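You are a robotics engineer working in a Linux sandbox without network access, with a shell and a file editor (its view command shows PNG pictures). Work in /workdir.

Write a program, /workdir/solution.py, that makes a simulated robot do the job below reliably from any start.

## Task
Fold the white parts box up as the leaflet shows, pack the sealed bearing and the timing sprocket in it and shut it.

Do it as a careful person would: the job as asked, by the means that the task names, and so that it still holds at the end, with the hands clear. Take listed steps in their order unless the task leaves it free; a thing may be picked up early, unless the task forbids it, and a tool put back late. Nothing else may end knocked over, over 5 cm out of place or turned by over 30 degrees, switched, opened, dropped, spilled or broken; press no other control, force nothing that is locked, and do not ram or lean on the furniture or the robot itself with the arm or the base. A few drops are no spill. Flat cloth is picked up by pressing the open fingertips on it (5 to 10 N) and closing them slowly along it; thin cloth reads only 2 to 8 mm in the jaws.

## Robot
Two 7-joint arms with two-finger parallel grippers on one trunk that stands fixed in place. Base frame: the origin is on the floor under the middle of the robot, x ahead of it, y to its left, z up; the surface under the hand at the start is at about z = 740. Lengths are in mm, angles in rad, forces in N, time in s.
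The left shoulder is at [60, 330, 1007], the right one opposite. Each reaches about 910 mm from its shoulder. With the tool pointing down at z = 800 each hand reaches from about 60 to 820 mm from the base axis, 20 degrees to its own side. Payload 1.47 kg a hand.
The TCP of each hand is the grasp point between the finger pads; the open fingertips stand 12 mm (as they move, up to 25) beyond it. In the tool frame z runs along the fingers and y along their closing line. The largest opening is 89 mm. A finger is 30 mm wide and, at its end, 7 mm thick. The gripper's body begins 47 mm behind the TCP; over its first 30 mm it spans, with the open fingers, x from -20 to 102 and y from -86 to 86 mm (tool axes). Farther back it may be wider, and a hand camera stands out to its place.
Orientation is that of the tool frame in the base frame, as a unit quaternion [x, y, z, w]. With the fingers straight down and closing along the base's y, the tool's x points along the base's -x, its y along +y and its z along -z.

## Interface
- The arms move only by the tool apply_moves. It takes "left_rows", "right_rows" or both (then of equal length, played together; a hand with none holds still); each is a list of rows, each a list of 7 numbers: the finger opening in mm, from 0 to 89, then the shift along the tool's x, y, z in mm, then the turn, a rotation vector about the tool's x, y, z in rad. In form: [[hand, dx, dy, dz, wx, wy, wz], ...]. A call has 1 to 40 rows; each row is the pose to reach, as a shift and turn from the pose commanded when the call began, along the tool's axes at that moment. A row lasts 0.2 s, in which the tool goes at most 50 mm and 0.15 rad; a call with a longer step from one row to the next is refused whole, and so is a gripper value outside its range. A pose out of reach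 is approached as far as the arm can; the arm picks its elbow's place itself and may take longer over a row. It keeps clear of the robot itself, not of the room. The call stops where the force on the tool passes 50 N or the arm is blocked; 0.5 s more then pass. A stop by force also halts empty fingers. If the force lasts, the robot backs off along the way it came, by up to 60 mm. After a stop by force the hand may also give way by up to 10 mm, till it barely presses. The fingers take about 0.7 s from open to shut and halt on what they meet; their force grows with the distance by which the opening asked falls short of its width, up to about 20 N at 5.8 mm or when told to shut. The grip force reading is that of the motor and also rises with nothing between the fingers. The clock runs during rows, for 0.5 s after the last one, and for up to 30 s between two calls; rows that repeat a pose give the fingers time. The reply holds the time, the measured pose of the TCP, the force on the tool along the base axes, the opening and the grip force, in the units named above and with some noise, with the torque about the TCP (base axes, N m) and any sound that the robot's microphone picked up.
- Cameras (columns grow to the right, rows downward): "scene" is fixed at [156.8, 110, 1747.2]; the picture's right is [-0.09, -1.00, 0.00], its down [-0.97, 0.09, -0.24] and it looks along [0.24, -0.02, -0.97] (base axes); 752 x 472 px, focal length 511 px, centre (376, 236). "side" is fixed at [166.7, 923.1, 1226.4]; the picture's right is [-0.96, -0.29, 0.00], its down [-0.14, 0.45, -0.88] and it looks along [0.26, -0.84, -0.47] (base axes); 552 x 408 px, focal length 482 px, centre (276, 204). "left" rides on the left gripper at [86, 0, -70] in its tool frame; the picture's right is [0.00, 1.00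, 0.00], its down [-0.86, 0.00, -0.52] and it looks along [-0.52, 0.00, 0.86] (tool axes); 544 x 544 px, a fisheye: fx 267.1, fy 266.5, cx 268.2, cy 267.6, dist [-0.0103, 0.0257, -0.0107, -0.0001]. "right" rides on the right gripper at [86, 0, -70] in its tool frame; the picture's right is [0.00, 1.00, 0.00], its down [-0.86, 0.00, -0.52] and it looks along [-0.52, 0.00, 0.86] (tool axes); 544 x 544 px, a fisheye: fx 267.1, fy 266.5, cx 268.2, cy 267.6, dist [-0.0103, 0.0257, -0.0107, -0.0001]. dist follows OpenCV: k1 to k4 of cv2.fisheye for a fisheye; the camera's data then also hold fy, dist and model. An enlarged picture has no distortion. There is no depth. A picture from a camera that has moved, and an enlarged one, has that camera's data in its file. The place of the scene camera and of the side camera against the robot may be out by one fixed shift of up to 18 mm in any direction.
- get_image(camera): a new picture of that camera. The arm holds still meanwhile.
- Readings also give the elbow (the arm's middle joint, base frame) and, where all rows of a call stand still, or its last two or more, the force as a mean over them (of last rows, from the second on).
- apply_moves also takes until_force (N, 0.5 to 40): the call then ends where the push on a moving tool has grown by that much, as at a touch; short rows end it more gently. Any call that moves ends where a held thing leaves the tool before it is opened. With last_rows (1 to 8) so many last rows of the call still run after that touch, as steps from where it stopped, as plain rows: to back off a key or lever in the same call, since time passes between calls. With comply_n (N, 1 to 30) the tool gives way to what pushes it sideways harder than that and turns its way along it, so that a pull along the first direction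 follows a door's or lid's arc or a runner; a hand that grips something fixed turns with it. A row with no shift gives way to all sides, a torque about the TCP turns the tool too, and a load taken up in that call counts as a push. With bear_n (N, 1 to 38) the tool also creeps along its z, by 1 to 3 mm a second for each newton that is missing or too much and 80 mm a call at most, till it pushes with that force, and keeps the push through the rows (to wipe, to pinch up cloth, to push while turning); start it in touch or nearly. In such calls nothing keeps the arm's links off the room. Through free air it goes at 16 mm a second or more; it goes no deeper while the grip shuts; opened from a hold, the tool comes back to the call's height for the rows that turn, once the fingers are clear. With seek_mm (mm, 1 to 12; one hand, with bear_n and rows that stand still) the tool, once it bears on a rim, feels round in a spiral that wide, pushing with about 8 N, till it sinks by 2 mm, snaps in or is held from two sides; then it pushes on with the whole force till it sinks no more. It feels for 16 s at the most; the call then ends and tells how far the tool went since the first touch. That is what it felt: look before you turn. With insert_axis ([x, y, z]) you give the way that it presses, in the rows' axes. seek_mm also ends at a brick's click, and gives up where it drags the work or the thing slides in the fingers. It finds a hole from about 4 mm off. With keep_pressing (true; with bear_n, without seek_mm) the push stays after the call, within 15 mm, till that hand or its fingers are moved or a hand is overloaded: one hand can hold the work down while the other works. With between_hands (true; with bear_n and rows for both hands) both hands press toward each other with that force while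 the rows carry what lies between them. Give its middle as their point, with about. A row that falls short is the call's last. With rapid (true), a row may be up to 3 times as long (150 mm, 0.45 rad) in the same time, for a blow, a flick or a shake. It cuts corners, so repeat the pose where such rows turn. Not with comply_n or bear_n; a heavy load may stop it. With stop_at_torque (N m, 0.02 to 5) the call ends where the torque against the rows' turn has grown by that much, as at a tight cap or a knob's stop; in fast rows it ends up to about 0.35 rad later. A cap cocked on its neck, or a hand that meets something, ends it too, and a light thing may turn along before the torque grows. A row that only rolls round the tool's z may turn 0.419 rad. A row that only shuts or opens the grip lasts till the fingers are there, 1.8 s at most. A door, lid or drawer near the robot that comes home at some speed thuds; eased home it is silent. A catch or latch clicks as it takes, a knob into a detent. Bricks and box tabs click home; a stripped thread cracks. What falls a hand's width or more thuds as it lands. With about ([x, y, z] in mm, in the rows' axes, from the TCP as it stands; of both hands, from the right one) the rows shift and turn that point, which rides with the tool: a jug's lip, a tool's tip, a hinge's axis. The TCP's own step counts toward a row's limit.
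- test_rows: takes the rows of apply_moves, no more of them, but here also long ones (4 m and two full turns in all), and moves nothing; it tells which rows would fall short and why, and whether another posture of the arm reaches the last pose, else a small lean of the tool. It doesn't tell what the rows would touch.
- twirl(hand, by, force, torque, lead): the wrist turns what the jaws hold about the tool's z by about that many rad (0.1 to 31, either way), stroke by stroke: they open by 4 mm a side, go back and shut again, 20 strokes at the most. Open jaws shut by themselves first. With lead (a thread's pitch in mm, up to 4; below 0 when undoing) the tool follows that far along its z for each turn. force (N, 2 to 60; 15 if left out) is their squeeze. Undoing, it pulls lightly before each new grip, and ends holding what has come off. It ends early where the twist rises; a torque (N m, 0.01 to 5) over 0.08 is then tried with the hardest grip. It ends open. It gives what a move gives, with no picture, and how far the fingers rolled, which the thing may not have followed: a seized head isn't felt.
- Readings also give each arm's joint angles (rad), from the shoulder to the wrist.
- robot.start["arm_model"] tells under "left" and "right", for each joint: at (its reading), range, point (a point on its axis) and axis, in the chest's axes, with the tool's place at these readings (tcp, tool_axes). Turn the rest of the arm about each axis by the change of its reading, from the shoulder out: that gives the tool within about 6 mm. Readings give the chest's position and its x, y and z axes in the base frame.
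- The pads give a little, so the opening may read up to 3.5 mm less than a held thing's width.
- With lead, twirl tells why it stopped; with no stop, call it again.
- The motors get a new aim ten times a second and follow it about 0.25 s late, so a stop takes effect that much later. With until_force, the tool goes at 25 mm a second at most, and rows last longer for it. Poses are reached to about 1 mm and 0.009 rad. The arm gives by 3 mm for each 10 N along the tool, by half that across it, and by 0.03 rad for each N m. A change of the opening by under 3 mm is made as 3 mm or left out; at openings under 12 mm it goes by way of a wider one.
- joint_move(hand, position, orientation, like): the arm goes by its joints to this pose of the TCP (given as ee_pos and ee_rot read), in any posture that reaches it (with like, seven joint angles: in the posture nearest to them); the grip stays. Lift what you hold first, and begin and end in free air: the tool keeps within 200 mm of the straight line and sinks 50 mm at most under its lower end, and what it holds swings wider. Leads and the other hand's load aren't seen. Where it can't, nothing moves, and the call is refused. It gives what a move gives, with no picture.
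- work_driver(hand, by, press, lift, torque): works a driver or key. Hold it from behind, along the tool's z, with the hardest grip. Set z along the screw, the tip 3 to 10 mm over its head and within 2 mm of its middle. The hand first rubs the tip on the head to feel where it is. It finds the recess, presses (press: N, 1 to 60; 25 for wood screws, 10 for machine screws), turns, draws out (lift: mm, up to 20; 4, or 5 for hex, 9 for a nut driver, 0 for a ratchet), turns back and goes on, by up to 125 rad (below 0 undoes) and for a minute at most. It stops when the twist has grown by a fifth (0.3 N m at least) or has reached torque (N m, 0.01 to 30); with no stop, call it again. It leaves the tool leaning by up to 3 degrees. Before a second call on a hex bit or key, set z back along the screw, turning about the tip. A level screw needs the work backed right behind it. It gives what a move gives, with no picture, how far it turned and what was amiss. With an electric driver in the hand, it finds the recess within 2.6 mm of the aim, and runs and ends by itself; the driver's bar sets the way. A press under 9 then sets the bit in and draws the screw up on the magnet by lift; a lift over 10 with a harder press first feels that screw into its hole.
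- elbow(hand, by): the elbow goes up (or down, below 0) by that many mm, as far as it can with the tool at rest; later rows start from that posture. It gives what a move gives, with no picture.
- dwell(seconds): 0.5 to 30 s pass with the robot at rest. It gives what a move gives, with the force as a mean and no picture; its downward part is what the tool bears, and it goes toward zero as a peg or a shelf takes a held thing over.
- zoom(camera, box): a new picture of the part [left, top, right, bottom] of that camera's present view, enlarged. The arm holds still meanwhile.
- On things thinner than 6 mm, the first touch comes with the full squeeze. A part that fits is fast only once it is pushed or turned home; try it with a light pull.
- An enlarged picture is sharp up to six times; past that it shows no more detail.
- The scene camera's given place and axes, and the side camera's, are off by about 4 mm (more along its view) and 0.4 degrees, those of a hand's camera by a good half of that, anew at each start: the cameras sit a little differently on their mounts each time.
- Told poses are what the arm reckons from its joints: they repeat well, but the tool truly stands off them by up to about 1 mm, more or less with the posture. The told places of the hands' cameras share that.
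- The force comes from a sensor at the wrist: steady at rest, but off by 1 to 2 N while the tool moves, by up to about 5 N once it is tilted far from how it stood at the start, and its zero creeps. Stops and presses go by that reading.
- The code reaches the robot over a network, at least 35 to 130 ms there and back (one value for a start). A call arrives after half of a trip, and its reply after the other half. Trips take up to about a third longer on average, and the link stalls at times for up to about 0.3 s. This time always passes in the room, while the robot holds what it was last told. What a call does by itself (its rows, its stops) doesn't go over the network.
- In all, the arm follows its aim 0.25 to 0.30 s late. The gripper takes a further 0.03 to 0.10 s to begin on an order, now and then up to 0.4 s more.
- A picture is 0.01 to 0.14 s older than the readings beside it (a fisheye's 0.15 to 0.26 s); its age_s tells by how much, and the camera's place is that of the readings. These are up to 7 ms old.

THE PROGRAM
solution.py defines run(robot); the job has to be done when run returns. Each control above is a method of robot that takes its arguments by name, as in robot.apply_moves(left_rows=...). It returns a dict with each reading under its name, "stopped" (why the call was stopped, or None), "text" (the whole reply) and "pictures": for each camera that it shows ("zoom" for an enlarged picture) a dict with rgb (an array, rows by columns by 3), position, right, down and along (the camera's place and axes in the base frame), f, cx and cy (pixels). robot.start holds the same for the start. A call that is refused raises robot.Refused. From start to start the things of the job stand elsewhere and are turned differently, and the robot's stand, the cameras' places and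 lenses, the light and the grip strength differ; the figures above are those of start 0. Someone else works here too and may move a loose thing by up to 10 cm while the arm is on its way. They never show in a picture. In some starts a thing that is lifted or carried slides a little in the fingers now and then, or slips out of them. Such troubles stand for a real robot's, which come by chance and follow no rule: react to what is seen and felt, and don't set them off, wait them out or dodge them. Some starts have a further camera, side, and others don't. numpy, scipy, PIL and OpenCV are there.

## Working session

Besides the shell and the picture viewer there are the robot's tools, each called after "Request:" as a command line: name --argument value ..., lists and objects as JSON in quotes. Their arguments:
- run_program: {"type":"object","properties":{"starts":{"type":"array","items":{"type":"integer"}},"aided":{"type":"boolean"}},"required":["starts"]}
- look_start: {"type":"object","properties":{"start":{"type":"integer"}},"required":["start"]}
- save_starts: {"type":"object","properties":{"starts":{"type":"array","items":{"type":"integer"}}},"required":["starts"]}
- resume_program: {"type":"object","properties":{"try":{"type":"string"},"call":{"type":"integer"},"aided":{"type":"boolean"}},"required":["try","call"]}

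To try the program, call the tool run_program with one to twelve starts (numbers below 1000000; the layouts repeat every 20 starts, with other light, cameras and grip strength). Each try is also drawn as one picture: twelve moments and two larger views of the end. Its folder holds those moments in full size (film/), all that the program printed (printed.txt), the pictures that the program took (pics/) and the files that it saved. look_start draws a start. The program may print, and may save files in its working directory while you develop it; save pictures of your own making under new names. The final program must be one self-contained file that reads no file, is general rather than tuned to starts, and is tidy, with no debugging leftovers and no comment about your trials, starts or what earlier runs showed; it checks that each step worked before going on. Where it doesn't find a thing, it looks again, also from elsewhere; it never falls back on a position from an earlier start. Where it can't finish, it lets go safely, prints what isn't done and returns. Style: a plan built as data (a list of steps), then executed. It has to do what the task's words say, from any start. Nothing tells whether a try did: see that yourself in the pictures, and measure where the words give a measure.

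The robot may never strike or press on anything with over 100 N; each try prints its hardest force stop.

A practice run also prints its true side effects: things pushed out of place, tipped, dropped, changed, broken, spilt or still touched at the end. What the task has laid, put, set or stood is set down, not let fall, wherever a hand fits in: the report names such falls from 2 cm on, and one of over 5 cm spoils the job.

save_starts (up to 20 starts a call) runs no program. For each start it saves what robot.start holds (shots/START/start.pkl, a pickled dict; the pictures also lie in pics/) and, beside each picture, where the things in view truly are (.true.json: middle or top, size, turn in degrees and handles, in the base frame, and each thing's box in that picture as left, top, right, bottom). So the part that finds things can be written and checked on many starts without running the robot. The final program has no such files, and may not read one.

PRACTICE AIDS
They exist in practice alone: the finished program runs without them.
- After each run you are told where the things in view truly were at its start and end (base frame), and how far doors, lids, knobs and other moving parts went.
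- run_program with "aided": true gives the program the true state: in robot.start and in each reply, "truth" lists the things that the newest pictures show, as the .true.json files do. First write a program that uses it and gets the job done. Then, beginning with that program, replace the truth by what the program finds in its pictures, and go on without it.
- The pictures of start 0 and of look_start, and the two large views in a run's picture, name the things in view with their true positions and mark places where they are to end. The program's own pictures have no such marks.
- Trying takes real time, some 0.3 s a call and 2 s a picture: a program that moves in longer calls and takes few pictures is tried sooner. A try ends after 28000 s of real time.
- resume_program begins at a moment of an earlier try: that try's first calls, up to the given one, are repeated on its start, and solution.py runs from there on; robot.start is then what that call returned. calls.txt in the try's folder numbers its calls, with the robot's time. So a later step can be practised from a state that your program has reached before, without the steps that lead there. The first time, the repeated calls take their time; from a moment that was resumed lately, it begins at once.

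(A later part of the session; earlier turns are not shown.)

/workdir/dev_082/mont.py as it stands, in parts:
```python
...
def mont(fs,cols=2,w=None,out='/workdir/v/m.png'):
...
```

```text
truly, at the start (base frame, mm): white parts box middle [463.0, 173.0, 741.0], turned -4.0 degrees; sealed bearing middle [432.0, -228.0, 749.0], turned -127.0 degrees; white parts box inside top [464.0, 175.0, 743.0], turned -4.0 degrees; timing sprocket middle [561.0, -124.0, 750.0], turned -180.0 degrees; white parts box left side middle [352.0, 181.0, 741.0], turned to 0.0 degrees (shut 90.0, open 0.0); white parts box back wall middle [472.0, 290.0, 741.0], turned to -0.0 degrees (shut 90.0, open 0.0); white parts box left back ear middle [360.0, 298.0, 741.0], turned to 0.0 degrees (shut 90.0, open 0.0); white parts box inner wall middle [451.0, -1.0, 741.0], turned to 0.0 degrees (shut 90.0, open 0.0); white parts box front wall middle [455.0, 56.0, 741.0], turned to -0.0 degrees (shut 90.0, open 0.0); white parts box left front ear middle [343.0, 64.0, 741.0], turned to -0.0 degrees (shut 90.0, open 0.0); white parts box right side middle [575.0, 165.0, 741.0], turned to 0.0 degrees (shut 90.0, open 0.0); white parts box wall top middle [453.0, 27.0, 741.0], turned to -0.0 degrees (shut 90.0, open 0.0); white parts box right back ear middle [584.0, 281.0, 741.0], turned to 0.0 degrees (shut 90.0, open 0.0); white parts box right front ear middle [567.0, 48.0, 741.0], turned to -0.0 degrees (shut 90.0, open 0.0); white parts box lid middle [480.0, 402.0, 741.0], turned to 0.0 degrees (shut 90.0, open 0.0); white parts box left lid wing middle [379.0, 412.0, 741.0], turned to 0.0 degrees (shut 90.0, open 0.0)
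truly, at the end (base frame, mm): white parts box middle [451.0, -91.0, 741.0], turned 1.0 degrees; sealed bearing middle [419.0, -91.0, 752.0], turned -85.0 degrees; white parts box inside top [451.0, -90.0, 743.0], turned 1.0 degrees; timing sprocket middle [485.0, -90.0, 753.0], turned -176.0 degrees; white parts box wall top middle [453.0, -180.0, 793.0], turned to 89.9 degrees (shut 90.0, open 0.0); white parts box left front ear middle [395.0, -181.0, 767.0], turned to 89.6 degrees (shut 90.0, open 0.0); white parts box front wall middle [453.0, -183.0, 767.0], turned to 89.4 degrees (shut 90.0, open 0.0); white parts box lid flap middle [452.0, -172.0, 768.0], turned to 86.4 degrees (shut 90.0, open 0.0); white parts box inner wall middle [453.0, -176.0, 767.0], turned to 89.3 degrees (shut 90.0, open 0.0); white parts box lid middle [451.0, -84.0, 791.0], turned to 93.4 degrees (shut 90.0, open 0.0); white parts box left lid wing middle [371.0, -89.0, 771.0], turned to 95.8 degrees (shut 90.0, open 0.0); white parts box left side middle [364.0, -93.0, 767.0], turned to 89.7 degrees (shut 90.0, open 0.0); white parts box right front ear middle [510.0, -179.0, 767.0], turned to 89.6 degrees (shut 90.0, open 0.0); white parts box right lid wing middle [530.0, -86.0, 771.0], turned to 97.3 degrees (shut 90.0, open 0.0); white parts box right side middle [538.0, -90.0, 767.0], turned to 89.5 degrees (shut 90.0, open 0.0); white parts box left back ear middle [391.0, -4.0, 767.0], turned to 89.5 degrees (shut 90.0, open 0.0)
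truly, parts that move: white parts box left side turns from 90 (shut) to 0 (open) degrees: 0 at the start, 0 to 145.7 on the way, 89.7 at the end; white parts box back wall turns from 90 (shut) to 0 (open) degrees: -0 at the start, -0.1 to 89.6 on the way, 87.6 at the end; white parts box left back ear turns from 90 (shut) to 0 (open) degrees: 0 at the start, -26.4 to 169.4 on the way, 89.5 at the end; white parts box inner wall turns from 90 (shut) to 0 (open) degrees: 0 at the start, 0 to 108.3 on the way, 89.3 at the end; white parts box front wall turns from 90 (shut) to 0 (open) degrees: -0 at the start, -0 to 90.6 on the way, 89.4 at the end; white parts box left front ear turns from 90 (shut) to 0 (open) degrees: -0 at the start, -26.4 to 170 on the way, 89.6 at the end; white parts box right side turns from 90 (shut) to 0 (open) degrees: 0 at the start, 0 to 144.5 on the way, 89.5 at the end; white parts box wall top turns from 90 (shut) to 0 (open) degrees: -0 at the start, -0 to 98.3 on the way, 89.9 at the end
The box is folded, packed and shut.

start 106: the program ran to its end; ended at 1303 s after 742 calls; force stops 1, the hardest at 56 N; side effects: none; picture: runs/086_start106/film.png
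truly, at the start (base frame, mm): white parts box middle [498.0, 159.0, 741.0], turned 5.0 degrees; sealed bearing middle [505.0, -143.0, 749.0], turned 167.0 degrees; white parts box inside top [498.0, 160.0, 743.0], turned 5.0 degrees; timing sprocket middle [593.0, -74.0, 750.0], turned -31.0 degrees; white parts box left side middle [386.0, 149.0, 741.0], turned to 0.0 degrees (shut 90.0, open 0.0); white parts box left back ear middle [376.0, 265.0, 741.0], turned to 0.0 degrees (shut 90.0, open 0.0); white parts box back wall middle [488.0, 276.0, 741.0], turned to -0.0 degrees (shut 90.0, open 0.0); white parts box inner wall middle [513.0, -15.0, 741.0], turned to 0.0 degrees (shut 90.0, open 0.0); white parts box left front ear middle [397.0, 32.0, 741.0], turned to -0.0 degrees (shut 90.0, open 0.0); white parts box left lid wing middle [376.0, 382.0, 741.0], turned to 0.0 degrees (shut 90.0, open 0.0); white parts box wall top middle [511.0, 13.0, 741.0], turned to -0.0 degrees (shut 90.0, open 0.0); white parts box front wall middle [508.0, 42.0, 741.0], turned to -0.0 degrees (shut 90.0, open 0.0); white parts box lid middle [478.0, 387.0, 741.0], turned to 0.0 degrees (shut 90.0, open 0.0); white parts box right side middle [610.0, 168.0, 741.0], turned to 0.0 degrees (shut 90.0, open 0.0); white parts box right back ear middle [600.0, 285.0, 741.0], turned to 0.0 degrees (shut 90.0, open 0.0); white parts box right lid wing middle [580.0, 399.0, 741.0], turned to 0.0 degrees (shut 90.0, open 0.0)
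truly, at the end (base frame, mm): white parts box middle [454.0, -93.0, 741.0], turned 1.0 degrees; sealed bearing middle [420.0, -93.0, 752.0], turned -104.0 degrees; white parts box inside top [454.0, -92.0, 743.0], turned 1.0 degrees; timing sprocket middle [489.0, -92.0, 753.0], turned -26.0 degrees; white parts box wall top middle [456.0, -182.0, 793.0], turned to 88.7 degrees (shut 90.0, open 0.0); white parts box left front ear middle [398.0, -183.0, 767.0], turned to 89.6 degrees (shut 90.0, open 0.0); white parts box lid flap middle [456.0, -174.0, 769.0], turned to 86.7 degrees (shut 90.0, open 0.0); white parts box front wall middle [456.0, -185.0, 767.0], turned to 89.4 degrees (shut 90.0, open 0.0); white parts box inner wall middle [456.0, -178.0, 768.0], turned to 90.5 degrees (shut 90.0, open 0.0); white parts box left lid wing middle [374.0, -91.0, 772.0], turned to 96.2 degrees (shut 90.0, open 0.0); white parts box lid middle [454.0, -86.0, 791.0], turned to 93.0 degrees (shut 90.0, open 0.0); white parts box left side middle [367.0, -95.0, 767.0], turned to 89.4 degrees (shut 90.0, open 0.0); white parts box right front ear middle [513.0, -181.0, 767.0], turned to 89.6 degrees (shut 90.0, open 0.0); white parts box right lid wing middle [534.0, -88.0, 772.0], turned to 97.6 degrees (shut 90.0, open 0.0); white parts box left back ear middle [395.0, -6.0, 767.0], turned to 89.5 degrees (shut 90.0, open 0.0); white parts box right side middle [541.0, -92.0, 767.0], turned to 89.4 degrees (shut 90.0, open 0.0)
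truly, parts that move: white parts box left side turns from 90 (shut) to 0 (open) degrees: 0 at the start, 0 to 143.8 on the way, 89.4 at the end; white parts box left back ear turns from 90 (shut) to 0 (open) degrees: 0 at the start, -21.4 to 171.5 on the way, 89.5 at the end; white parts box back wall turns from 90 (shut) to 0 (open) degrees: -0 at the start, -0.1 to 89.7 on the way, 87.6 at the end; white parts box inner wall turns from 90 (shut) to 0 (open) degrees: 0 at the start, 0 to 108.4 on the way, 90.5 at the end; white parts box left front ear turns from 90 (shut) to 0 (open) degrees: -0 at the start, -21.4 to 169.8 on the way, 89.6 at the end; white parts box left lid wing turns from 90 (shut) to 0 (open) degrees: 0 at the start, 0 to 169.9 on the way, 96.2 at the end; white parts box wall top turns from 90 (shut) to 0 (open) degrees: -0 at the start, -0 to 97.3 on the way, 88.7 at the end; white parts box front wall turns from 90 (shut) to 0 (open) degrees: -0 at the start, -0 to 101.5 on the way, 89.4 at the end
The box is folded, packed and shut.

start 107: the program ran to its end; ended at 1091 s after 602 calls; force stops 0; side effects: none; picture: runs/086_start107/film.png
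truly, at the start (base frame, mm): white parts box middle [490.0, 57.0, 741.0], turned 2.0 degrees; sealed bearing middle [323.0, -253.0, 749.0], turned -153.0 degrees; white parts box inside top [489.0, 59.0, 743.0], turned 2.0 degrees; timing sprocket middle [423.0, -282.0, 750.0], turned 103.0 degrees; white parts box back wall middle [486.0, 174.0, 741.0], turned to -0.0 degrees (shut 90.0, open 0.0); white parts box left back ear middle [375.0, 171.0, 741.0], turned to 0.0 degrees (shut 90.0, open 0.0); white parts box left side middle [377.0, 54.0, 741.0], turned to 0.0 degrees (shut 90.0, open 0.0); white parts box lid middle [484.0, 286.0, 741.0], turned to 0.0 degrees (shut 90.0, open 0.0); white parts box left lid wing middle [381.0, 287.0, 741.0], turned to 0.0 degrees (shut 90.0, open 0.0); white parts box right back ear middle [598.0, 177.0, 741.0], turned to 0.0 degrees (shut 90.0, open 0.0); white parts box right side middle [602.0, 60.0, 741.0], turned to 0.0 degrees (shut 90.0, open 0.0); white parts box right lid wing middle [585.0, 292.0, 741.0], turned to 0.0 degrees (shut 90.0, open 0.0); white parts box front wall middle [493.0, -60.0, 741.0], turned to -0.0 degrees (shut 90.0, open 0.0); white parts box left front ear middle [381.0, -63.0, 741.0], turned to -0.0 degrees (shut 90.0, open 0.0); white parts box lid flap middle [481.0, 394.0, 741.0], turned to 0.0 degrees (shut 90.0, open 0.0); white parts box wall top middle [493.0, -89.0, 741.0], turned to -0.0 degrees (shut 90.0, open 0.0)
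truly, at the end (base frame, mm): white parts box middle [451.0, -95.0, 741.0], turned 1.0 degrees; sealed bearing middle [416.0, -96.0, 752.0], turned -128.0 degrees; white parts box inside top [451.0, -94.0, 743.0], turned 1.0 degrees; timing sprocket middle [484.0, -96.0, 753.0], turned 117.0 degrees; white parts box wall top middle [452.0, -184.0, 793.0], turned to 90.1 degrees (shut 90.0, open 0.0); white parts box left front ear middle [395.0, -184.0, 767.0], turned to 89.6 degrees (shut 90.0, open 0.0); white parts box lid flap middle [452.0, -175.0, 769.0], turned to 86.6 degrees (shut 90.0, open 0.0); white parts box front wall middle [452.0, -187.0, 767.0], turned to 89.4 degrees (shut 90.0, open 0.0); white parts box inner wall middle [452.0, -180.0, 767.0], turned to 89.1 degrees (shut 90.0, open 0.0); white parts box lid middle [451.0, -88.0, 791.0], turned to 93.1 degrees (shut 90.0, open 0.0); white parts box left lid wing middle [371.0, -92.0, 771.0], turned to 96.5 degrees (shut 90.0, open 0.0); white parts box left side middle [365.0, -96.0, 767.0], turned to 89.5 degrees (shut 90.0, open 0.0); white parts box right front ear middle [510.0, -183.0, 767.0], turned to 89.6 degrees (shut 90.0, open 0.0); white parts box right lid wing middle [531.0, -90.0, 772.0], turned to 97.6 degrees (shut 90.0, open 0.0); white parts box right side middle [538.0, -94.0, 767.0], turned to 89.4 degrees (shut 90.0, open 0.0); white parts box left back ear middle [392.0, -7.0, 767.0], turned to 89.4 degrees (shut 90.0, open 0.0)
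truly, parts that move: white parts box back wall turns from 90 (shut) to 0 (open) degrees: -0 at the start, -0.1 to 89.5 on the way, 87.6 at the end; white parts box left back ear turns from 90 (shut) to 0 (open) degrees: 0 at the start, -25.2 to 171.3 on the way, 89.4 at the end; white parts box left side turns from 90 (shut) to 0 (open) degrees: 0 at the start, 0 to 145.3 on the way, 89.5 at the end; white parts box lid turns from 90 (shut) to 0 (open) degrees: 0 at the start, -1.7 to 93.1 on the way, 93.1 at the end; white parts box left lid wing turns from 90 (shut) to 0 (open) degrees: 0 at the start, 0 to 170.5 on the way, 96.5 at the end; white parts box right back ear turns from 90 (shut) to 0 (open) degrees: 0 at the start, -19.7 to 171 on the way, 89.4 at the end; white parts box right side turns from 90 (shut) to 0 (open) degrees: 0 at the start, 0 to 143.3 on the way, 89.4 at the end; white parts box right lid wing turns from 90 (shut) to 0 (open) degrees: 0 at the start, 0 to 172 on the way, 97.6 at the end
The box is folded, packed and shut.

start 108: the program ran to its end; ended at 1137 s after 639 calls; force stops 0; side effects: none; picture: runs/086_start108/film.png
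truly, at the start (base frame, mm): white parts box middle [466.0, 94.0, 741.0], turned 30.0 degrees; sealed bearing middle [449.0, -127.0, 749.0], turned -120.0 degrees; white parts box inside top [466.0, 96.0, 743.0], turned 30.0 degrees; timing sprocket middle [681.0, -139.0, 750.0], turned 62.0 degrees; white parts box back wall middle [407.0, 196.0, 741.0], turned to -0.0 degrees (shut 90.0, open 0.0); white parts box right back ear middle [504.0, 252.0, 741.0], turned to 0.0 degrees (shut 90.0, open 0.0); white parts box lid middle [350.0, 292.0, 741.0], turned to 0.0 degrees (shut 90.0, open 0.0); white parts box left back ear middle [311.0, 138.0, 741.0], turned to 0.0 degrees (shut 90.0, open 0.0); white parts box right lid wing middle [437.0, 347.0, 741.0], turned to 0.0 degrees (shut 90.0, open 0.0); white parts box left front ear middle [429.0, -64.0, 741.0], turned to -0.0 degrees (shut 90.0, open 0.0); white parts box left lid wing middle [261.0, 243.0, 741.0], turned to 0.0 degrees (shut 90.0, open 0.0); white parts box right side middle [563.0, 151.0, 741.0], turned to -0.0 degrees (shut 90.0, open 0.0); white parts box left side middle [370.0, 38.0, 741.0], turned to 0.0 degrees (shut 90.0, open 0.0); white parts box inner wall middle [555.0, -56.0, 741.0], turned to -0.0 degrees (shut 90.0, open 0.0); white parts box lid flap middle [296.0, 385.0, 741.0], turned to 0.0 degrees (shut 90.0, open 0.0); white parts box wall top middle [540.0, -32.0, 741.0], turned to -0.0 degrees (shut 90.0, open 0.0)
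truly, at the end (base frame, mm): white parts box middle [482.0, -93.0, 741.0], turned 0.0 degrees; sealed bearing middle [446.0, -95.0, 752.0], turned -50.0 degrees; white parts box inside top [482.0, -91.0, 743.0], turned 0.0 degrees; timing sprocket middle [514.0, -94.0, 753.0], turned 111.0 degrees; white parts box wall top middle [482.0, -182.0, 793.0], turned to 89.9 degrees (shut 90.0, open 0.0); white parts box left front ear middle [425.0, -182.0, 767.0], turned to 89.6 degrees (shut 90.0, open 0.0); white parts box lid flap middle [482.0, -173.0, 769.0], turned to 86.7 degrees (shut 90.0, open 0.0); white parts box front wall middle [482.0, -185.0, 767.0], turned to 89.4 degrees (shut 90.0, open 0.0); white parts box inner wall middle [482.0, -178.0, 767.0], turned to 89.3 degrees (shut 90.0, open 0.0); white parts box lid middle [481.0, -86.0, 791.0], turned to 93.1 degrees (shut 90.0, open 0.0); white parts box left lid wing middle [402.0, -90.0, 772.0], turned to 96.6 degrees (shut 90.0, open 0.0); white parts box left side middle [395.0, -94.0, 767.0], turned to 89.4 degrees (shut 90.0, open 0.0); white parts box right front ear middle [540.0, -181.0, 767.0], turned to 89.6 degrees (shut 90.0, open 0.0); white parts box right lid wing middle [561.0, -89.0, 772.0], turned to 97.6 degrees (shut 90.0, open 0.0); white parts box right side middle [568.0, -92.0, 767.0], turned to 89.4 degrees (shut 90.0, open 0.0); white parts box left back ear middle [423.0, -5.0, 767.0], turned to 89.4 degrees (shut 90.0, open 0.0)
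truly, parts that move: white parts box back wall turns from 90 (shut) to 0 (open) degrees: -0 at the start, -0.1 to 89.8 on the way, 87.6 at the end; white parts box right back ear turns from 90 (shut) to 0 (open) degrees: 0 at the start, -20 to 170.5 on the way, 89.4 at the end; white parts box lid turns from 90 (shut) to 0 (open) degrees: 0 at the start, -1.8 to 93.1 on the way, 93.1 at the end; white parts box left back ear turns from 90 (shut) to 0 (open) degrees: 0 at the start, -24.2 to 171.5 on the way, 89.4 at the end; white parts box right lid wing turns from 90 (shut) to 0 (open) degrees: 0 at the start, 0 to 172 on the way, 97.6 at the end; white parts box left front ear turns from 90 (shut) to 0 (open) degrees: -0 at the start, -24.3 to 170 on the way, 89.6 at the end; white parts box left lid wing turns from 90 (shut) to 0 (open) degrees: 0 at the start, 0 to 170.8 on the way, 96.6 at the end; white parts box right side turns from 90 (shut) to 0 (open) degrees: -0 at the start, -0 to 143.4 on the way, 89.4 at the end
The box is folded, packed and shut.

start 109: the program ran to its end; ended at 1080 s after 619 calls; force stops 0; side effects: none; picture: runs/086_start109/film.png
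truly, at the start (base frame, mm): white parts box middle [423.0, 107.0, 741.0], turned 28.0 degrees; sealed bearing middle [372.0, -219.0, 749.0], turned -23.0 degrees; white parts box inside top [422.0, 109.0, 743.0], turned 28.0 degrees; timing sprocket middle [550.0, -269.0, 750.0], turned 38.0 degrees; white parts box right side middle [521.0, 160.0, 741.0], turned to -0.0 degrees (shut 90.0, open 0.0); white parts box front wall middle [478.0, 4.0, 741.0], turned to -0.0 degrees (shut 90.0, open 0.0); white parts box wall top middle [492.0, -22.0, 741.0], turned to -0.0 degrees (shut 90.0, open 0.0); white parts box back wall middle [367.0, 210.0, 741.0], turned to -0.0 degrees (shut 90.0, open 0.0); white parts box right front ear middle [577.0, 57.0, 741.0], turned to -0.0 degrees (shut 90.0, open 0.0); white parts box left side middle [324.0, 54.0, 741.0], turned to 0.0 degrees (shut 90.0, open 0.0); white parts box right back ear middle [466.0, 263.0, 741.0], turned to 0.0 degrees (shut 90.0, open 0.0); white parts box inner wall middle [505.0, -47.0, 741.0], turned to -0.0 degrees (shut 90.0, open 0.0); white parts box left front ear middle [380.0, -50.0, 741.0], turned to -0.0 degrees (shut 90.0, open 0.0); white parts box left back ear middle [269.0, 157.0, 741.0], turned to 0.0 degrees (shut 90.0, open 0.0); white parts box lid middle [314.0, 309.0, 741.0], turned to -0.0 degrees (shut 90.0, open 0.0); white parts box right lid wing middle [402.0, 360.0, 741.0], turned to 0.0 degrees (shut 90.0, open 0.0)
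truly, at the end (base frame, mm): white parts box middle [422.0, -96.0, 741.0], turned -5.0 degrees; sealed bearing middle [379.0, -30.0, 752.0], turned 65.0 degrees; white parts box inside top [422.0, -94.0, 743.0], turned -5.0 degrees; timing sprocket middle [484.0, -113.0, 764.0], turned 91.0 degrees; white parts box wall top middle [413.0, -184.0, 793.0], turned to 90.1 degrees (shut 90.0, open 0.0); white parts box left front ear middle [356.0, -178.0, 767.0], turned to 89.6 degrees (shut 90.0, open 0.0); white parts box front wall middle [413.0, -187.0, 767.0], turned to 89.4 degrees (shut 90.0, open 0.0); white parts box lid flap middle [414.0, -176.0, 769.0], turned to 86.6 degrees (shut 90.0, open 0.0); white parts box inner wall middle [414.0, -180.0, 767.0], turned to 89.1 degrees (shut 90.0, open 0.0); white parts box lid middle [422.0, -89.0, 791.0], turned to 93.2 degrees (shut 90.0, open 0.0); white parts box right front ear middle [470.0, -189.0, 767.0], turned to 89.6 degrees (shut 90.0, open 0.0); white parts box left lid wing middle [342.0, -84.0, 771.0], turned to 95.5 degrees (shut 90.0, open 0.0); white parts box left side middle [335.0, -88.0, 767.0], turned to 89.4 degrees (shut 90.0, open 0.0); white parts box right lid wing middle [504.0, -100.0, 771.0], turned to 87.9 degrees (shut 90.0, open 0.0); white parts box right side middle [508.0, -104.0, 767.0], turned to 89.4 degrees (shut 90.0, open 0.0); white parts box left back ear middle [372.0, -2.0, 767.0], turned to 89.4 degrees (shut 90.0, open 0.0)
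truly, parts that move: white parts box right side turns from 90 (shut) to 0 (open) degrees: -0 at the start, -0 to 143.1 on the way, 89.4 at the end; white parts box front wall turns from 90 (shut) to 0 (open) degrees: -0 at the start, -0 to 90.6 on the way, 89.4 at the end; white parts box wall top turns from 90 (shut) to 0 (open) degrees: -0 at the start, -0 to 98.4 on the way, 90.1 at the end; white parts box back wall turns from 90 (shut) to 0 (open) degrees: -0 at the start, -0.1 to 89.4 on the way, 87.6 at the end; white parts box right front ear turns from 90 (shut) to 0 (open) degrees: -0 at the start, -19.1 to 171.8 on the way, 89.6 at the end; white parts box left side turns from 90 (shut) to 0 (open) degrees: 0 at the start, 0 to 145.6 on the way, 89.4 at the end; white parts box right back ear turns from 90 (shut) to 0 (open) degrees: 0 at the start, -19 to 171.2 on the way, 89.4 at the end; white parts box inner wall turns from 90 (shut) to 0 (open) degrees: -0 at the start, -0 to 108.1 on the way, 89.1 at the end
The box is folded, packed and shut.
```

```bash
cd /workdir; cp solution.py final_b.py; for r in 103 106 109; do echo "== $r"; cat runs/086_start$r/printed.txt; wc -l runs/086_start$r/calls.txt; grep -n -i -E 'stop|left the tool|thud' runs/086_start$r/calls.txt | cut -c1-200 | head -20; done; head -5 runs/086_start109/calls.txt | cut -c1-300
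```

```text
== 103
The box is folded, packed and shut.
646 runs/086_start103/calls.txt
== 106
The box is folded, packed and shut.
742 runs/086_start106/calls.txt
== 109
The box is folded, packed and shut.
619 runs/086_start109/calls.txt
1 1.9 s joint_move
2 3.7 s joint_move
3 5.9 s apply_moves
4 7.1 s apply_moves
5 7.1 s get_image
```

View /workdir/runs/086_start109/film.png

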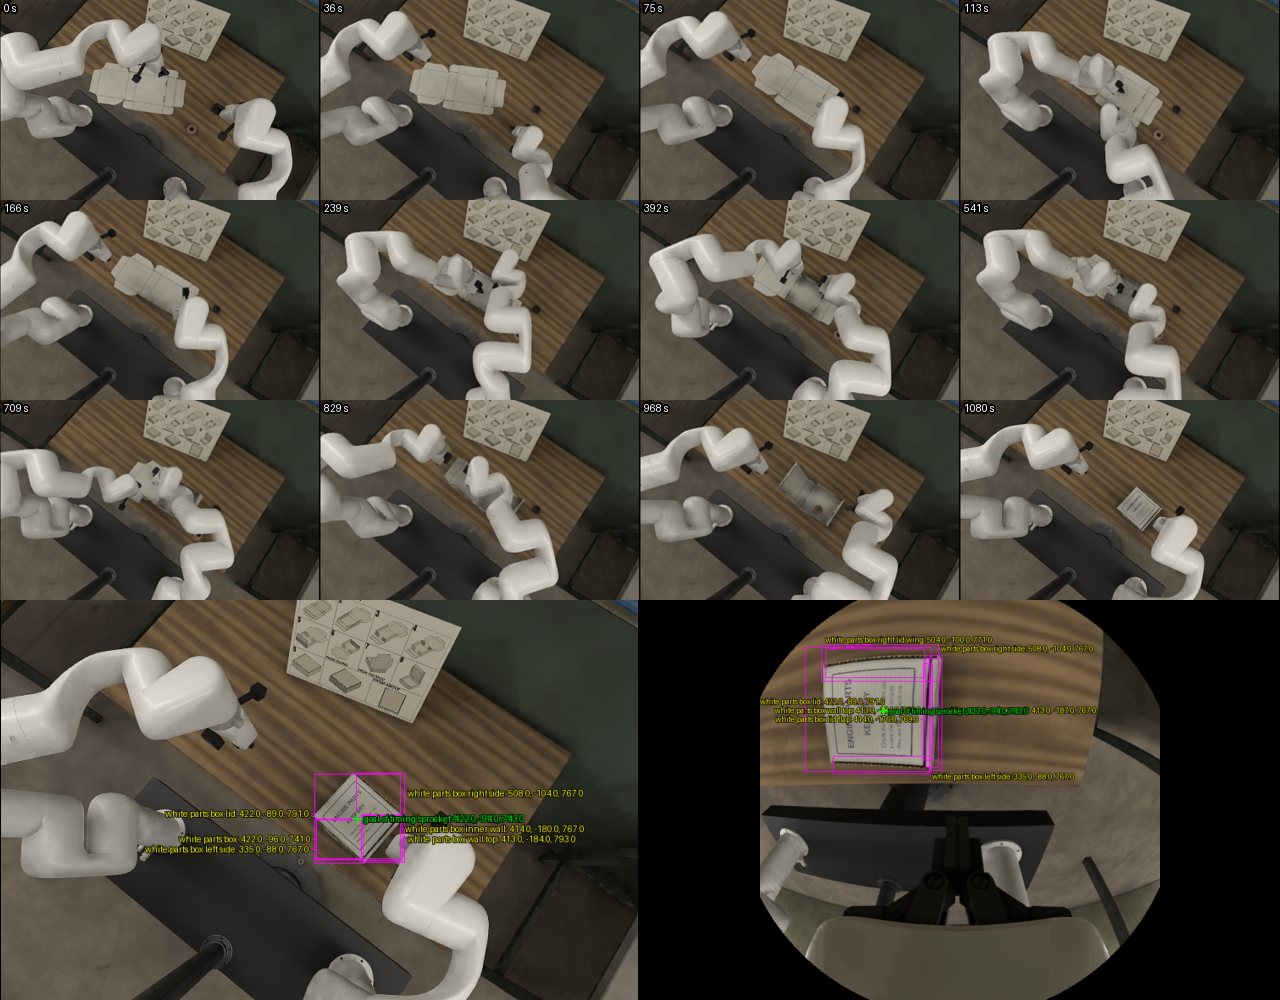

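```bash
cd /workdir; ls runs/086_start109/pics | grep png | tail -16 | tr '\n' ' '; echo; tail -75 runs/086_start109/calls.txt | awk '{printf "%s:%s:%s ", $1,$2,substr($4,1,3)}'; echo; cat dev/mont.py
```

```text
577_right.png 580_left.png 596_left.png 597_right.png 603_right.png 607_left.png 623_left.png 624_right.png 628_left.png 630_left.png 653_left.png 654_right.png 659_right.png 660_left.png 675_left.png 676_right.png 
545:961.6:app 546:962.8:app 547:965.5:app 548:966.9:app 549:966.9:get 550:968.3:app 551:970.3:app 552:970.3:get 553:972.1:app 554:973.3:app 555:977.3:app 556:978.5:app 557:979.6:app 558:980.8:app 559:982.0:app 560:983.2:app 561:984.3:app 562:985.9:app 563:986.7:app 564:988.6:app 565:991.2:app 566:993.3:app 567:994.7:app 568:994.7:get 569:994.8:get 570:996.2:app 571:997.4:app 572:1000.0:app 573:1000.0:get 574:1001.6:app 575:1001.6:get 576:1004.7:app 577:1006.9:app 578:1012.4:app 579:1016.6:app 580:1019.0:app 581:1021.3:app 582:1022.9:app 583:1024.7:app 584:1026.8:app 585:1030.0:app 586:1031.2:app 587:1032.3:app 588:1033.5:app 589:1034.3:app 590:1035.9:app 591:1036.6:app 592:1038.3:app 593:1039.3:app 594:1040.0:app 595:1042.0:app 596:1043.2:app 597:1043.2:get 598:1043.3:get 599:1047.9:app 600:1049.1:app 601:1050.9:app 602:1053.4:app 603:1053.4:get 604:1053.5:get 605:1055.1:app 606:1056.8:app 607:1059.4:app 608:1060.6:app 609:1061.8:app 610:1063.1:app 611:1071.7:dwe 612:1073.4:app 613:1075.0:app 614:1075.8:app 615:1076.7:app 616:1078.8:app 617:1080.0:app 618:1080.0:get 619:1080.1:get 
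import sys,glob
from PIL import Image, ImageDraw
def mont(fs,cols=2,w=None,out='/workdir/v/m.png'):
    ims=[Image.open(f).convert('RGB') for f in fs]
    if w: ims=[i.resize((w,int(i.height*w/i.width)),Image.LANCZOS) for i in ims]
    W=max(i.width for i in ims); H=max(i.height for i in ims)
    im=Image.new('RGB',(W*cols,H*((len(ims)+cols-1)//cols)))
    for k,i in enumerate(ims):
        ImageDraw.Draw(i).text((3,3),fs[k].split('/')[-1][:-4],fill=(255,255,0))
        im.paste(i,((k%cols)*W,(k//cols)*H))
    im.save(out)
if __name__=='__main__':
    # mont.py run(-1 = last) pattern cols width [slice]
    runs=sorted(glob.glob('/workdir/runs/*'),key=lambda r:int(r.split('/')[-1].split('_')[0]))
    k=int(sys.argv[1]); r=runs[k] if k<0 else [x for x in runs if int(x.split('/')[-1].split('_')[0])==k][0]
    fs=sorted(sum([glob.glob(r+'/pics/*'+p+'*.png') for p in sys.argv[2].split(',')],[]))
    if len(sys.argv)>5: fs=eval('fs['+sys.argv[5]+']')
    print(r,[f.split('/')[-1] for f in fs])
    mont(fs,int(sys.argv[3]),int(sys.argv[4]) or None)
```

```bash
cd /workdir; for r in 100 103 106; do echo "== $r"; awk '$2>440 && $2<800 {printf "%s:%d:%s ", $1,$2,substr($4,1,1)}' runs/086_start$r/calls.txt; echo; done
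```

```text
== 100
242:441:a 243:441:g 244:441:g 245:443:a 246:445:a 247:447:a 248:454:a 249:457:a 250:460:a 251:461:a 252:462:a 253:464:a 254:467:a 255:468:a 256:468:g 257:468:g 258:473:a 259:475:a 260:477:j 261:478:a 262:480:a 263:483:a 264:483:g 265:483:g 266:485:a 267:487:a 268:489:a 269:490:a 270:491:a 271:494:a 272:496:a 273:497:a 274:499:a 275:500:a 276:502:a 277:503:a 278:506:a 279:507:a 280:509:a 281:511:a 282:512:a 283:513:a 284:520:a 285:529:a 286:531:a 287:533:a 288:535:a 289:538:a 290:542:a 291:543:a 292:544:a 293:547:a 294:549:a 295:549:g 296:549:g 297:554:a 298:556:a 299:559:a 300:561:a 301:561:g 302:561:g 303:563:a 304:565:a 305:567:a 306:568:a 307:569:a 308:572:a 309:575:a 310:577:a 311:579:a 312:581:a 313:582:a 314:584:a 315:586:a 316:588:a 317:589:a 318:591:a 319:593:a 320:594:a 321:596:a 322:598:a 323:600:a 324:604:a 325:606:a 326:607:a 327:608:a 328:609:a 329:611:a 330:612:a 331:613:a 332:615:a 333:616:a 334:617:a 335:618:a 336:620:a 337:621:a 338:622:a 339:624:a 340:625:a 341:627:a 342:629:a 343:631:j 344:632:a 345:633:g 346:633:g 347:638:a 348:639:a 349:641:a 350:644:a 351:644:g 352:644:g 353:646:a 354:647:a 355:649:a 356:650:a 357:655:a 358:657:a 359:658:a 360:659:a 361:661:a 362:662:a 363:663:g 364:663:g 365:665:a 366:667:a 367:669:a 368:671:a 369:672:g 370:672:g 371:674:a 372:675:a 373:677:a 374:678:a 375:680:a 376:682:a 377:684:a 378:685:a 379:687:a 380:688:a 381:691:a 382:692:a 383:694:a 384:696:a 385:698:a 386:699:a 387:708:a 388:711:a 389:713:a 390:715:a 391:717:a 392:720:a 393:722:a 394:724:a 395:726:a 396:729:a 397:731:a 398:733:a 399:734:a 400:736:a 401:738:a 402:740:a 403:740:g 404:740:g 405:745:a 406:747:a 407:749:a 408:751:j 409:752:a 410:754:a 411:757:a 412:757:g 413:757:g 414:759:a 415:761:a 416:763:a 417:764:a 418:767:a 419:769:a 420:770:a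 421:772:a 422:773:a 423:775:a 424:777:a 425:778:a 426:779:a 427:782:a 428:783:a 429:786:a 430:788:a 431:789:a 432:790:a 433:797:a 434:799:a 
== 103
232:441:j 233:442:a 234:444:a 235:447:a 236:448:g 237:448:g 238:450:a 239:451:a 240:453:a 241:454:a 242:456:a 243:458:a 244:460:a 245:461:a 246:463:a 247:464:a 248:466:a 249:467:a 250:469:a 251:470:a 252:473:a 253:474:a 254:476:a 255:478:a 256:479:a 257:486:a 258:495:a 259:497:a 260:498:a 261:501:a 262:503:a 263:504:a 264:505:a 265:506:a 266:508:a 267:509:a 268:510:a 269:512:a 270:514:a 271:515:g 272:515:g 273:521:a 274:524:a 275:526:a 276:529:a 277:529:g 278:529:g 279:531:a 280:533:a 281:534:a 282:536:a 283:537:a 284:540:a 285:543:a 286:545:a 287:547:a 288:549:a 289:550:a 290:552:a 291:554:a 292:555:a 293:557:a 294:559:a 295:561:a 296:563:a 297:565:a 298:566:a 299:569:a 300:570:a 301:572:a 302:574:a 303:576:a 304:577:a 305:578:a 306:581:a 307:582:a 308:584:a 309:585:a 310:586:a 311:587:a 312:590:a 313:592:a 314:592:g 315:592:g 316:598:a 317:600:a 318:602:a 319:605:a 320:605:g 321:605:g 322:607:a 323:609:a 324:610:a 325:612:a 326:613:a 327:616:a 328:619:a 329:621:a 330:623:a 331:624:a 332:626:a 333:628:a 334:629:a 335:631:a 336:634:a 337:635:a 338:637:a 339:639:a 340:640:a 341:643:a 342:644:a 343:648:a 344:650:a 345:651:a 346:653:a 347:654:a 348:655:a 349:657:a 350:658:a 351:659:a 352:660:a 353:662:a 354:663:a 355:664:a 356:665:a 357:667:a 358:669:a 359:671:a 360:675:j 361:676:a 362:676:g 363:677:g 364:681:a 365:683:a 366:685:a 367:687:a 368:687:g 369:687:g 370:689:a 371:691:a 372:692:a 373:698:a 374:699:a 375:700:a 376:701:a 377:703:a 378:704:a 379:705:g 380:705:g 381:707:a 382:709:a 383:711:a 384:714:a 385:714:g 386:714:g 387:716:a 388:718:a 389:720:a 390:721:a 391:724:a 392:725:a 393:727:a 394:728:a 395:730:a 396:731:a 397:734:a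 398:735:a 399:737:a 400:739:a 401:740:a 402:749:a 403:752:a 404:753:a 405:756:a 406:758:a 407:760:a 408:763:a 409:765:a 410:767:a 411:770:a 412:772:a 413:774:a 414:775:a 415:776:a 416:778:a 417:780:a 418:781:g 419:781:g 420:785:a 421:788:a 422:789:a 423:791:j 424:792:a 425:794:a 426:797:a 427:797:g 428:798:g 
== 106
256:445:a 257:447:a 258:448:a 259:451:a 260:453:a 261:453:g 262:453:g 263:455:a 264:457:a 265:459:a 266:466:a 267:469:a 268:471:a 269:472:a 270:473:a 271:476:a 272:478:a 273:481:a 274:481:g 275:481:g 276:485:a 277:488:a 278:489:j 279:490:a 280:492:a 281:495:a 282:495:g 283:495:g 284:497:a 285:499:a 286:500:a 287:501:a 288:503:a 289:505:a 290:507:a 291:508:a 292:509:a 293:511:a 294:512:a 295:514:a 296:516:a 297:517:a 298:519:a 299:521:a 300:522:a 301:523:a 302:530:a 303:538:a 304:541:a 305:544:a 306:546:a 307:546:a 308:548:a 309:549:a 310:550:a 311:551:a 312:552:a 313:554:a 314:556:a 315:556:g 316:557:g 317:562:a 318:564:a 319:567:a 320:569:a 321:569:g 322:570:g 323:571:a 324:573:a 325:575:a 326:576:a 327:577:a 328:580:a 329:583:a 330:585:a 331:587:a 332:588:a 333:591:a 334:592:a 335:594:a 336:595:a 337:597:a 338:599:a 339:600:a 340:603:a 341:604:a 342:606:a 343:608:a 344:609:a 345:611:a 346:613:a 347:615:a 348:616:a 349:617:a 350:621:a 351:622:a 352:623:a 353:625:a 354:626:a 355:627:a 356:629:a 357:631:a 358:631:g 359:631:g 360:636:a 361:638:a 362:641:a 363:643:a 364:643:g 365:643:g 366:645:a 367:647:a 368:648:a 369:650:a 370:651:a 371:654:a 372:657:a 373:659:a 374:661:a 375:662:a 376:664:a 377:666:a 378:667:a 379:669:a 380:670:a 381:672:a 382:674:a 383:676:a 384:678:a 385:679:a 386:681:a 387:682:a 388:684:a 389:686:a 390:688:a 391:689:a 392:690:a 393:693:a 394:695:a 395:696:a 396:698:a 397:699:a 398:700:a 399:702:a 400:704:a 401:706:j 402:707:a 403:707:g 404:707:g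 405:712:a 406:714:a 407:717:a 408:719:a 409:719:g 410:719:g 411:721:a 412:723:a 413:725:a 414:726:a 415:727:a 416:730:a 417:733:a 418:735:a 419:736:a 420:738:a 421:739:a 422:741:a 423:743:a 424:745:a 425:746:a 426:748:a 427:750:a 428:751:a 429:753:a 430:754:a 431:756:a 432:757:a 433:759:a 434:761:a 435:765:a 436:766:a 437:768:a 438:769:a 439:770:a 440:771:a 441:773:a 442:774:a 443:775:a 444:776:a 445:778:a 446:779:a 447:780:a 448:782:a 449:783:a 450:784:a 451:785:a 452:787:a 453:789:a 454:792:j 455:793:a 456:793:g 457:793:g 458:798:a 459:799:a 
```

```bash
cd /workdir/dev; python3 - <<'E'
from mont import mont
p='/workdir/runs/086_start109/pics/'
mont([p+x+'.png' for x in ('623_left','624_right','628_left','630_left','653_left','654_right')],3,480)
E
```

```text
(no output)
```

View /workdir/v/m.png

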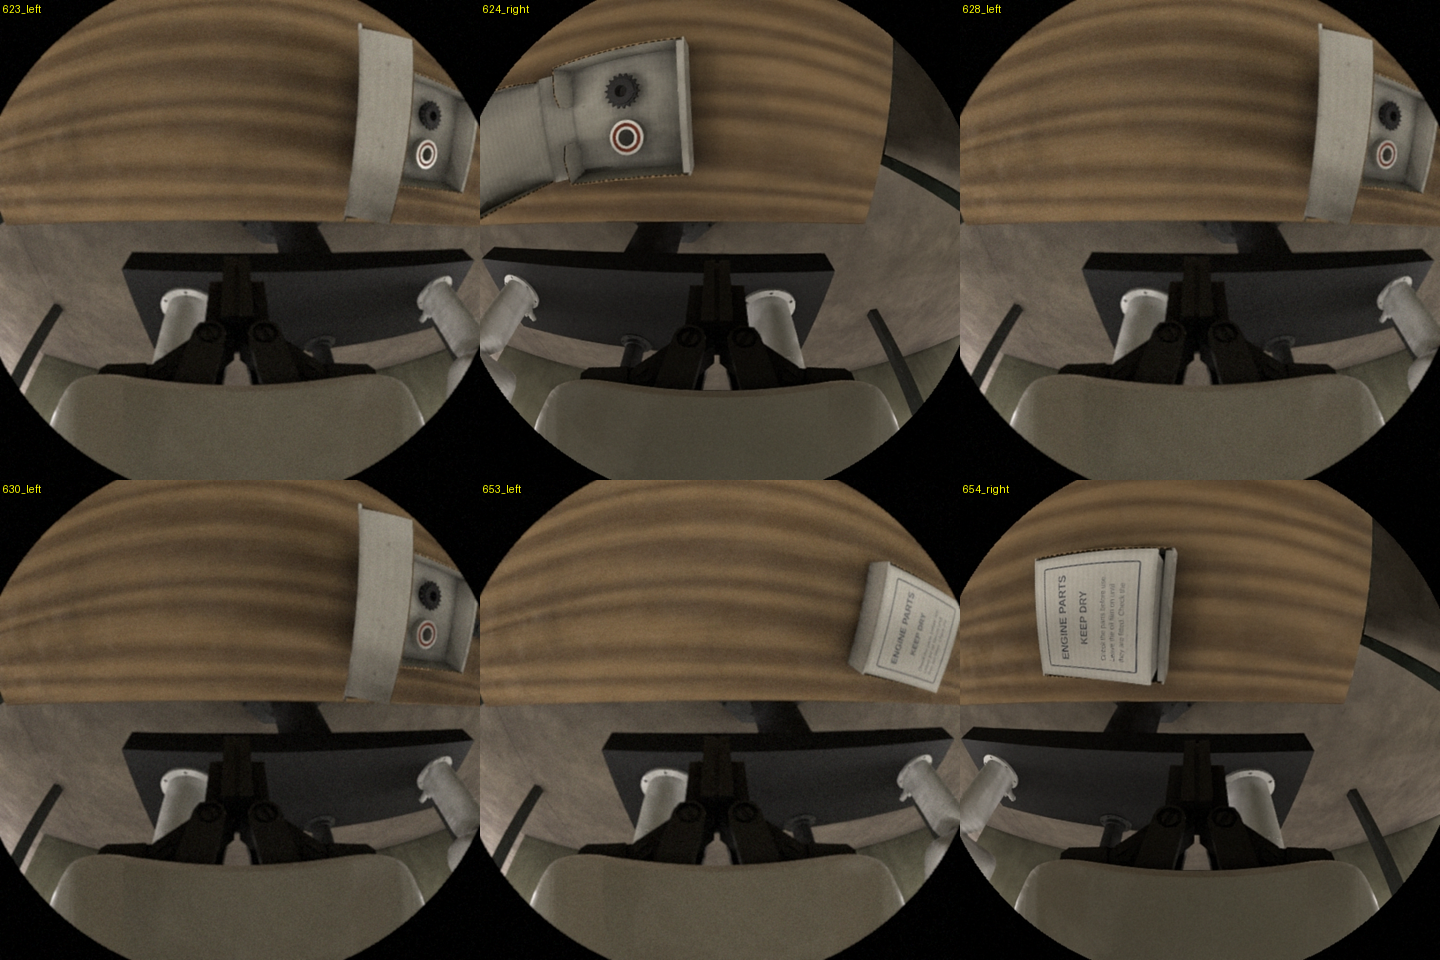

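```bash
cd /workdir/runs; for r in 074_* 079_* 080_* 082_*; do [ -f $r/log.txt ] || continue; a=$(sed -n '/== pack the sprocket/,/== shut/p' $r/log.txt | grep ' true ' | tail -1 | sed -E 's/^ *true (\[[^]]*\]).* (b\[[^]]*\]) (s\[[^]]*\]).*/\1 \2 \3/'); b=$(sed -n '/== shut/,$p' $r/log.txt | grep ' true ' | tail -1 | sed -E 's/^ *true (\[[^]]*\]).* (b\[[^]]*\]) (s\[[^]]*\]).*/\1 \2 \3/'); echo "$r $a -> $b" | tr -s ' ' | cut -c1-190; done
```

```text
074_start73 [511.4 -93.1 -0.4] b[-36.4 -0.1 12. ] s[37.6 -0.6 13. ] -> [511.3 -93.4 -0.7] b[-36.3 -0.1 12. ] s[37.7 -0.2 13. ]
074_start76 [483.2 -89.9 0.7] b[-34.2 0.3 12. ] s[33.8 -0.5 13. ] -> [482.8 -90.6 0.4] b[-33.8 -0.1 12. ] s[34.2 -0.6 13. ]
074_start78 [481.2 -91.1 0. ] b[-34.2 -1.9 12. ] s[33.8 -2.9 13. ] -> [481.2 -93.9 0. ] b[-34.2 -2.1 12. ] s[32.8 -2.1 13. ]
074_start80 -> 
074_start81 [399.3 -90.6 0.4] b[-35.3 -1.1 12. ] s[32.7 -0.6 13. ] -> [398.8 -91.4 0.4] b[-34.8 -0.4 12. ] s[33.2 -0.9 13. ]
074_start82 -> 
074_start83 [451.5 -93.1 0.7] b[-34.5 -0.5 12. ] s[35.5 -0.3 13. ] -> [451.2 -94.9 0.7] b[-34.2 0.3 12. ] s[34.8 0.5 13. ]
074_start84 [450.7 -92.9 0.7] b[-35.7 -0.7 12. ] s[32.3 -0.5 13. ] -> [450.7 -94.4 0.7] b[-35.7 -0.2 12. ] s[33.3 -0. 13. ]
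074_start85 [451.2 -92.1 0.7] b[-35.2 -1.5 12. ] s[33.8 -1.3 13. ] -> [451.5 -94.1 0.7] b[-34.5 -0.5 12. ] s[33.5 -1.3 13. ]
074_start86 [450.8 -92.6 0. ] b[-35.8 -1.4 12. ] s[33.2 -1.4 13. ] -> [450.8 -94.9 0. ] b[-35.8 -0.1 12. ] s[33.2 -0.1 13. ]
074_start87 [452.2 -90.1 0. ] b[-36.2 -1.9 12. ] s[32.8 -1.9 13. ] -> [452.8 -93.9 0. ] b[-35.8 -1.1 12. ] s[32.2 -1.1 13. ]
074_start88 [481.8 -91.9 0.4] b[-32.8 -0.9 12. ] s[35.2 -0.4 13. ] -> [481.7 -93.9 0.7] b[-32.7 0.3 12. ] s[35.3 0.5 13. ]
079_start80 -> 
079_start82 [512.7 -92.1 0.7] b[-33.7 -0.5 12. ] s[34.3 -0.3 13. ] -> [512.7 -93.1 0.7] b[-33.7 0.5 12. ] s[33.3 -0.3 13. ]
079_start89 [452.4 -90.4 1.5] b[-34.4 -0.7 12. ] s[34.6 -0.5 13. ] -> [452.3 -90.9 1.8] b[-34.3 -0. 12. ] s[34.7 -0.2 13. ]
079_start90 [483.3 -92.4 1.1] b[-33.3 2. 12. ] s[35.7 1.7 13. ] -> [483.6 -96.4 2.9] b[-54.5 62.2 12. ] s[35.6 3.6 13. ]
079_start91 [483.3 -90.1 1.1] b[-34.3 0.8 12. ] s[33.7 -0.5 13. ] -> [483.2 -91.1 0.7] b[-34.2 0.5 12. ] s[33.8 0.7 13. ]
079_start92 [510.8 -91.6 0.4] b[-32.8 0.9 12. ] s[35.2 1.4 13. ] -> [510.8 -91.6 0.4] b[-32.8 0.9 12. ] s[35.2 1.4 13. ]
079_start93 [510.7 -90.4 -0.4] b[-32.7 -0.9 12. ] s[36.3 -0.4 13. ] -> [489.6 -89.6 -2.2] b[-47.5 46.8 12. ] s[ 64. -14.9 24. ]
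079_start94 [358.4 -94.2 1.6] b[-34.4 0.1 12. ] s[32.6 -0.7 13. ] -> [357.8 -97.1 1.1] b[-34.8 0.8 12. ] s[33.2 0.5 13. ]
079_start95 [450.3 -89.1 0.4] b[-33.3 -0.6 12. ] s[34.7 -0.1 13. ] -> [450.3 -90.4 0.4] b[-33.3 -0.4 12. ] s[34.7 1.1 13. ]
079_start96 [484.8 -90.4 0. ] b[-33.8 -0.6 12. ] s[35.2 0.4 13. ] -> [484.5 -91.4 0. ] b[-33.5 0.4 12. ] s[35.5 0.4 13. ]
079_start97 [482.2 -90.6 0. ] b[-33.2 0.6 12. ] s[33.8 0.6 13. ] -> [481.7 -91.6 -0.4] b[-32.7 1.4 12. ] s[34.3 1.9 13. ]
079_start99 [483.3 -90.4 1.1] b[-32.3 1. 12. ] s[34.7 -0.3 13. ] -> [483.3 -91.4 1.1] b[-32.3 1. 12. ] s[34.7 -0.3 13. ]
080_start47 [452.3 -92.1 0.4] b[-34.3 -0.6 12. ] s[34.7 -0.1 13. ] -> [452.2 -91.9 0.7] b[-34.2 0.3 12. ] s[34.8 0.5 13. ]
080_start48 [481.6 -91.6 0.4] b[-37.6 -3.1 12. ] s[37.4 -2.7 13. ] -> [481.3 -95.4 0.4] b[-37.3 -1.3 12. ] s[37.7 -0.9 13. ]
080_start53 [514.3 -91.6 1.1] b[-34.3 0.3 12. ] s[37.7 0.9 13. ] -> [514.5 -91.4 0.7] b[-34.5 0.8 12. ] s[37.5 0.9 13. ]
080_start55 [451.6 -90.4 0.4] b[-35.6 -2.4 12. ] s[33.4 -1.9 13. ] -> [ 453.3 -103.9 1.1] b[-35.3 -1.4 12. ] s[32.7 -0.8 13. ]
080_start56 [481.8 -92.1 0. ] b[-33.8 1.1 12. ] s[34.2 1.1 13. ] -> [481.8 -91.9 0. ] b[-33.8 0.9 12. ] s[34.2 0.9 13. ]
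080_start80 [454.8 -91.6 1.1] b[-33.8 -1.7 12. ] s[33.2 -1. 13. ] -> [455.3 -94.6 1.1] b[-34.3 -0.7 12. ] s[33.7 -1. 13. ]
080_start82 [513.6 -92.6 1.1] b[-34.6 0.3 12. ] s[33.4 -0. 13. ] -> [513.3 -93.4 1.1] b[-34.3 0. 12. ] s[33.7 -0.3 13. ]
080_start89 [451.8 -91.6 1.8] b[-33.8 -0.3 12. ] s[35.2 -0.5 13. ] -> [451.8 -92.4 1.8] b[-33.8 0.4 12. ] s[36.2 0.3 13. ]
080_start90 [481.8 -93.4 1.1] b[-32.8 1. 12. ] s[35.2 1.7 13. ] -> [481.8 -91.1 1.1] b[-32.8 0.8 12. ] s[35.2 1.4 13. ]
080_start93 [509.3 -92.1 -0.7] b[-34.3 -1.3 12. ] s[35.7 -1.4 13. ] -> [509.3 -93.4 -0.7] b[-34.3 -0. 12. ] s[35.7 -0.2 13. ]
080_start94 [359.2 -91.6 1.6] b[-36.3 -1.4 12. ] s[32.8 -1.3 13. ] -> [358.8 -94.4 1.1] b[-35.8 -0.9 12. ] s[33.2 -0.3 13. ]
080_start99 [484.5 -91.4 1.8] b[-33.5 0.4 12. ] s[36.5 0.2 13. ] -> [484.5 -91.6 1.8] b[-33.5 0.7 12. ] s[36.5 0.5 13. ]
082_start55 [451.8 -91.6 0. ] b[-35.8 -1.4 12. ] s[33.2 -1.4 13. ] -> [451.6 -93.4 0.4] b[-35.6 -0.4 12. ] s[32.4 -0.9 13. ]
082_start57 [482.2 -90.9 0. ] b[-33.2 0.9 12. ] s[33.8 -0.1 13. ] -> [482.2 -90.9 0. ] b[-33.2 0.9 12. ] s[33.8 -0.1 13. ]
082_start58 [482.7 -90.9 0.7] b[-33.7 0.3 12. ] s[33.3 0.5 13. ] -> [482.6 -91.6 0.4] b[-33.6 -0.1 12. ] s[33.4 0.4 13. ]
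082_start59 [482.3 -89.6 1.1] b[-37.4 -2.6 12. ] s[32.7 -2. 13. ] -> [482.6 -92.9 1.1] b[-36.6 -1.4 12. ] s[33.4 -1.8 13. ]
082_start61 [409.3 -89.6 1.1] b[-36.3 -0.7 12. ] s[31.7 -1. 13. ] -> [409.3 -91.1 1.1] b[-35.3 -1.2 12. ] s[32.7 -0.5 13. ]
082_start62 [513.6 -92.1 1.1] b[-35.5 0.8 12. ] s[33.5 0.5 13. ] -> [513.3 -91.6 1.1] b[-35.3 0.3 12. ] s[33.7 -0. 13. ]
082_start63 [454.6 -92.4 1.1] b[-35.6 0.1 12. ] s[33.4 -0.3 13. ] -> [454.6 -93.6 1.1] b[-35.6 0.3 12. ] s[33.5 1. 13. ]
082_start65 [449.8 -93.1 0.4] b[-35.8 -0.6 12. ] s[33.2 -0.1 13. ] -> [449.8 -93.6 0.4] b[-35.8 -0.1 12. ] s[33.2 0.4 13. ]
082_start66 [451.3 -92.1 1.1] b[-34.3 -0.2 12. ] s[33.7 0.5 13. ] -> [451.3 -93.9 1.1] b[-34.3 0.5 12. ] s[33.7 0.2 13. ]
082_start80 [453.3 -92.1 1.1] b[-33.3 -1.2 12. ] s[34.7 -0.5 13. ] -> [453.3 -94.6 1.1] b[-33.3 0.3 12. ] s[34.7 -0. 13. ]
082_start89 [451.3 -93.6 1.1] b[-34.3 -0.7 12. ] s[34.7 -0. 13. ] -> [451.3 -93.6 1.1] b[-34.3 0.3 12. ] s[34.7 -0. 13. ]
082_start94 [358.6 -93.8 1.6] b[-34.6 -0.2 12. ] s[33.4 -1.1 13. ] -> [358.8 -96.9 1.1] b[-34.8 -0.4 12. ] s[33.2 0.2 13. ]
```

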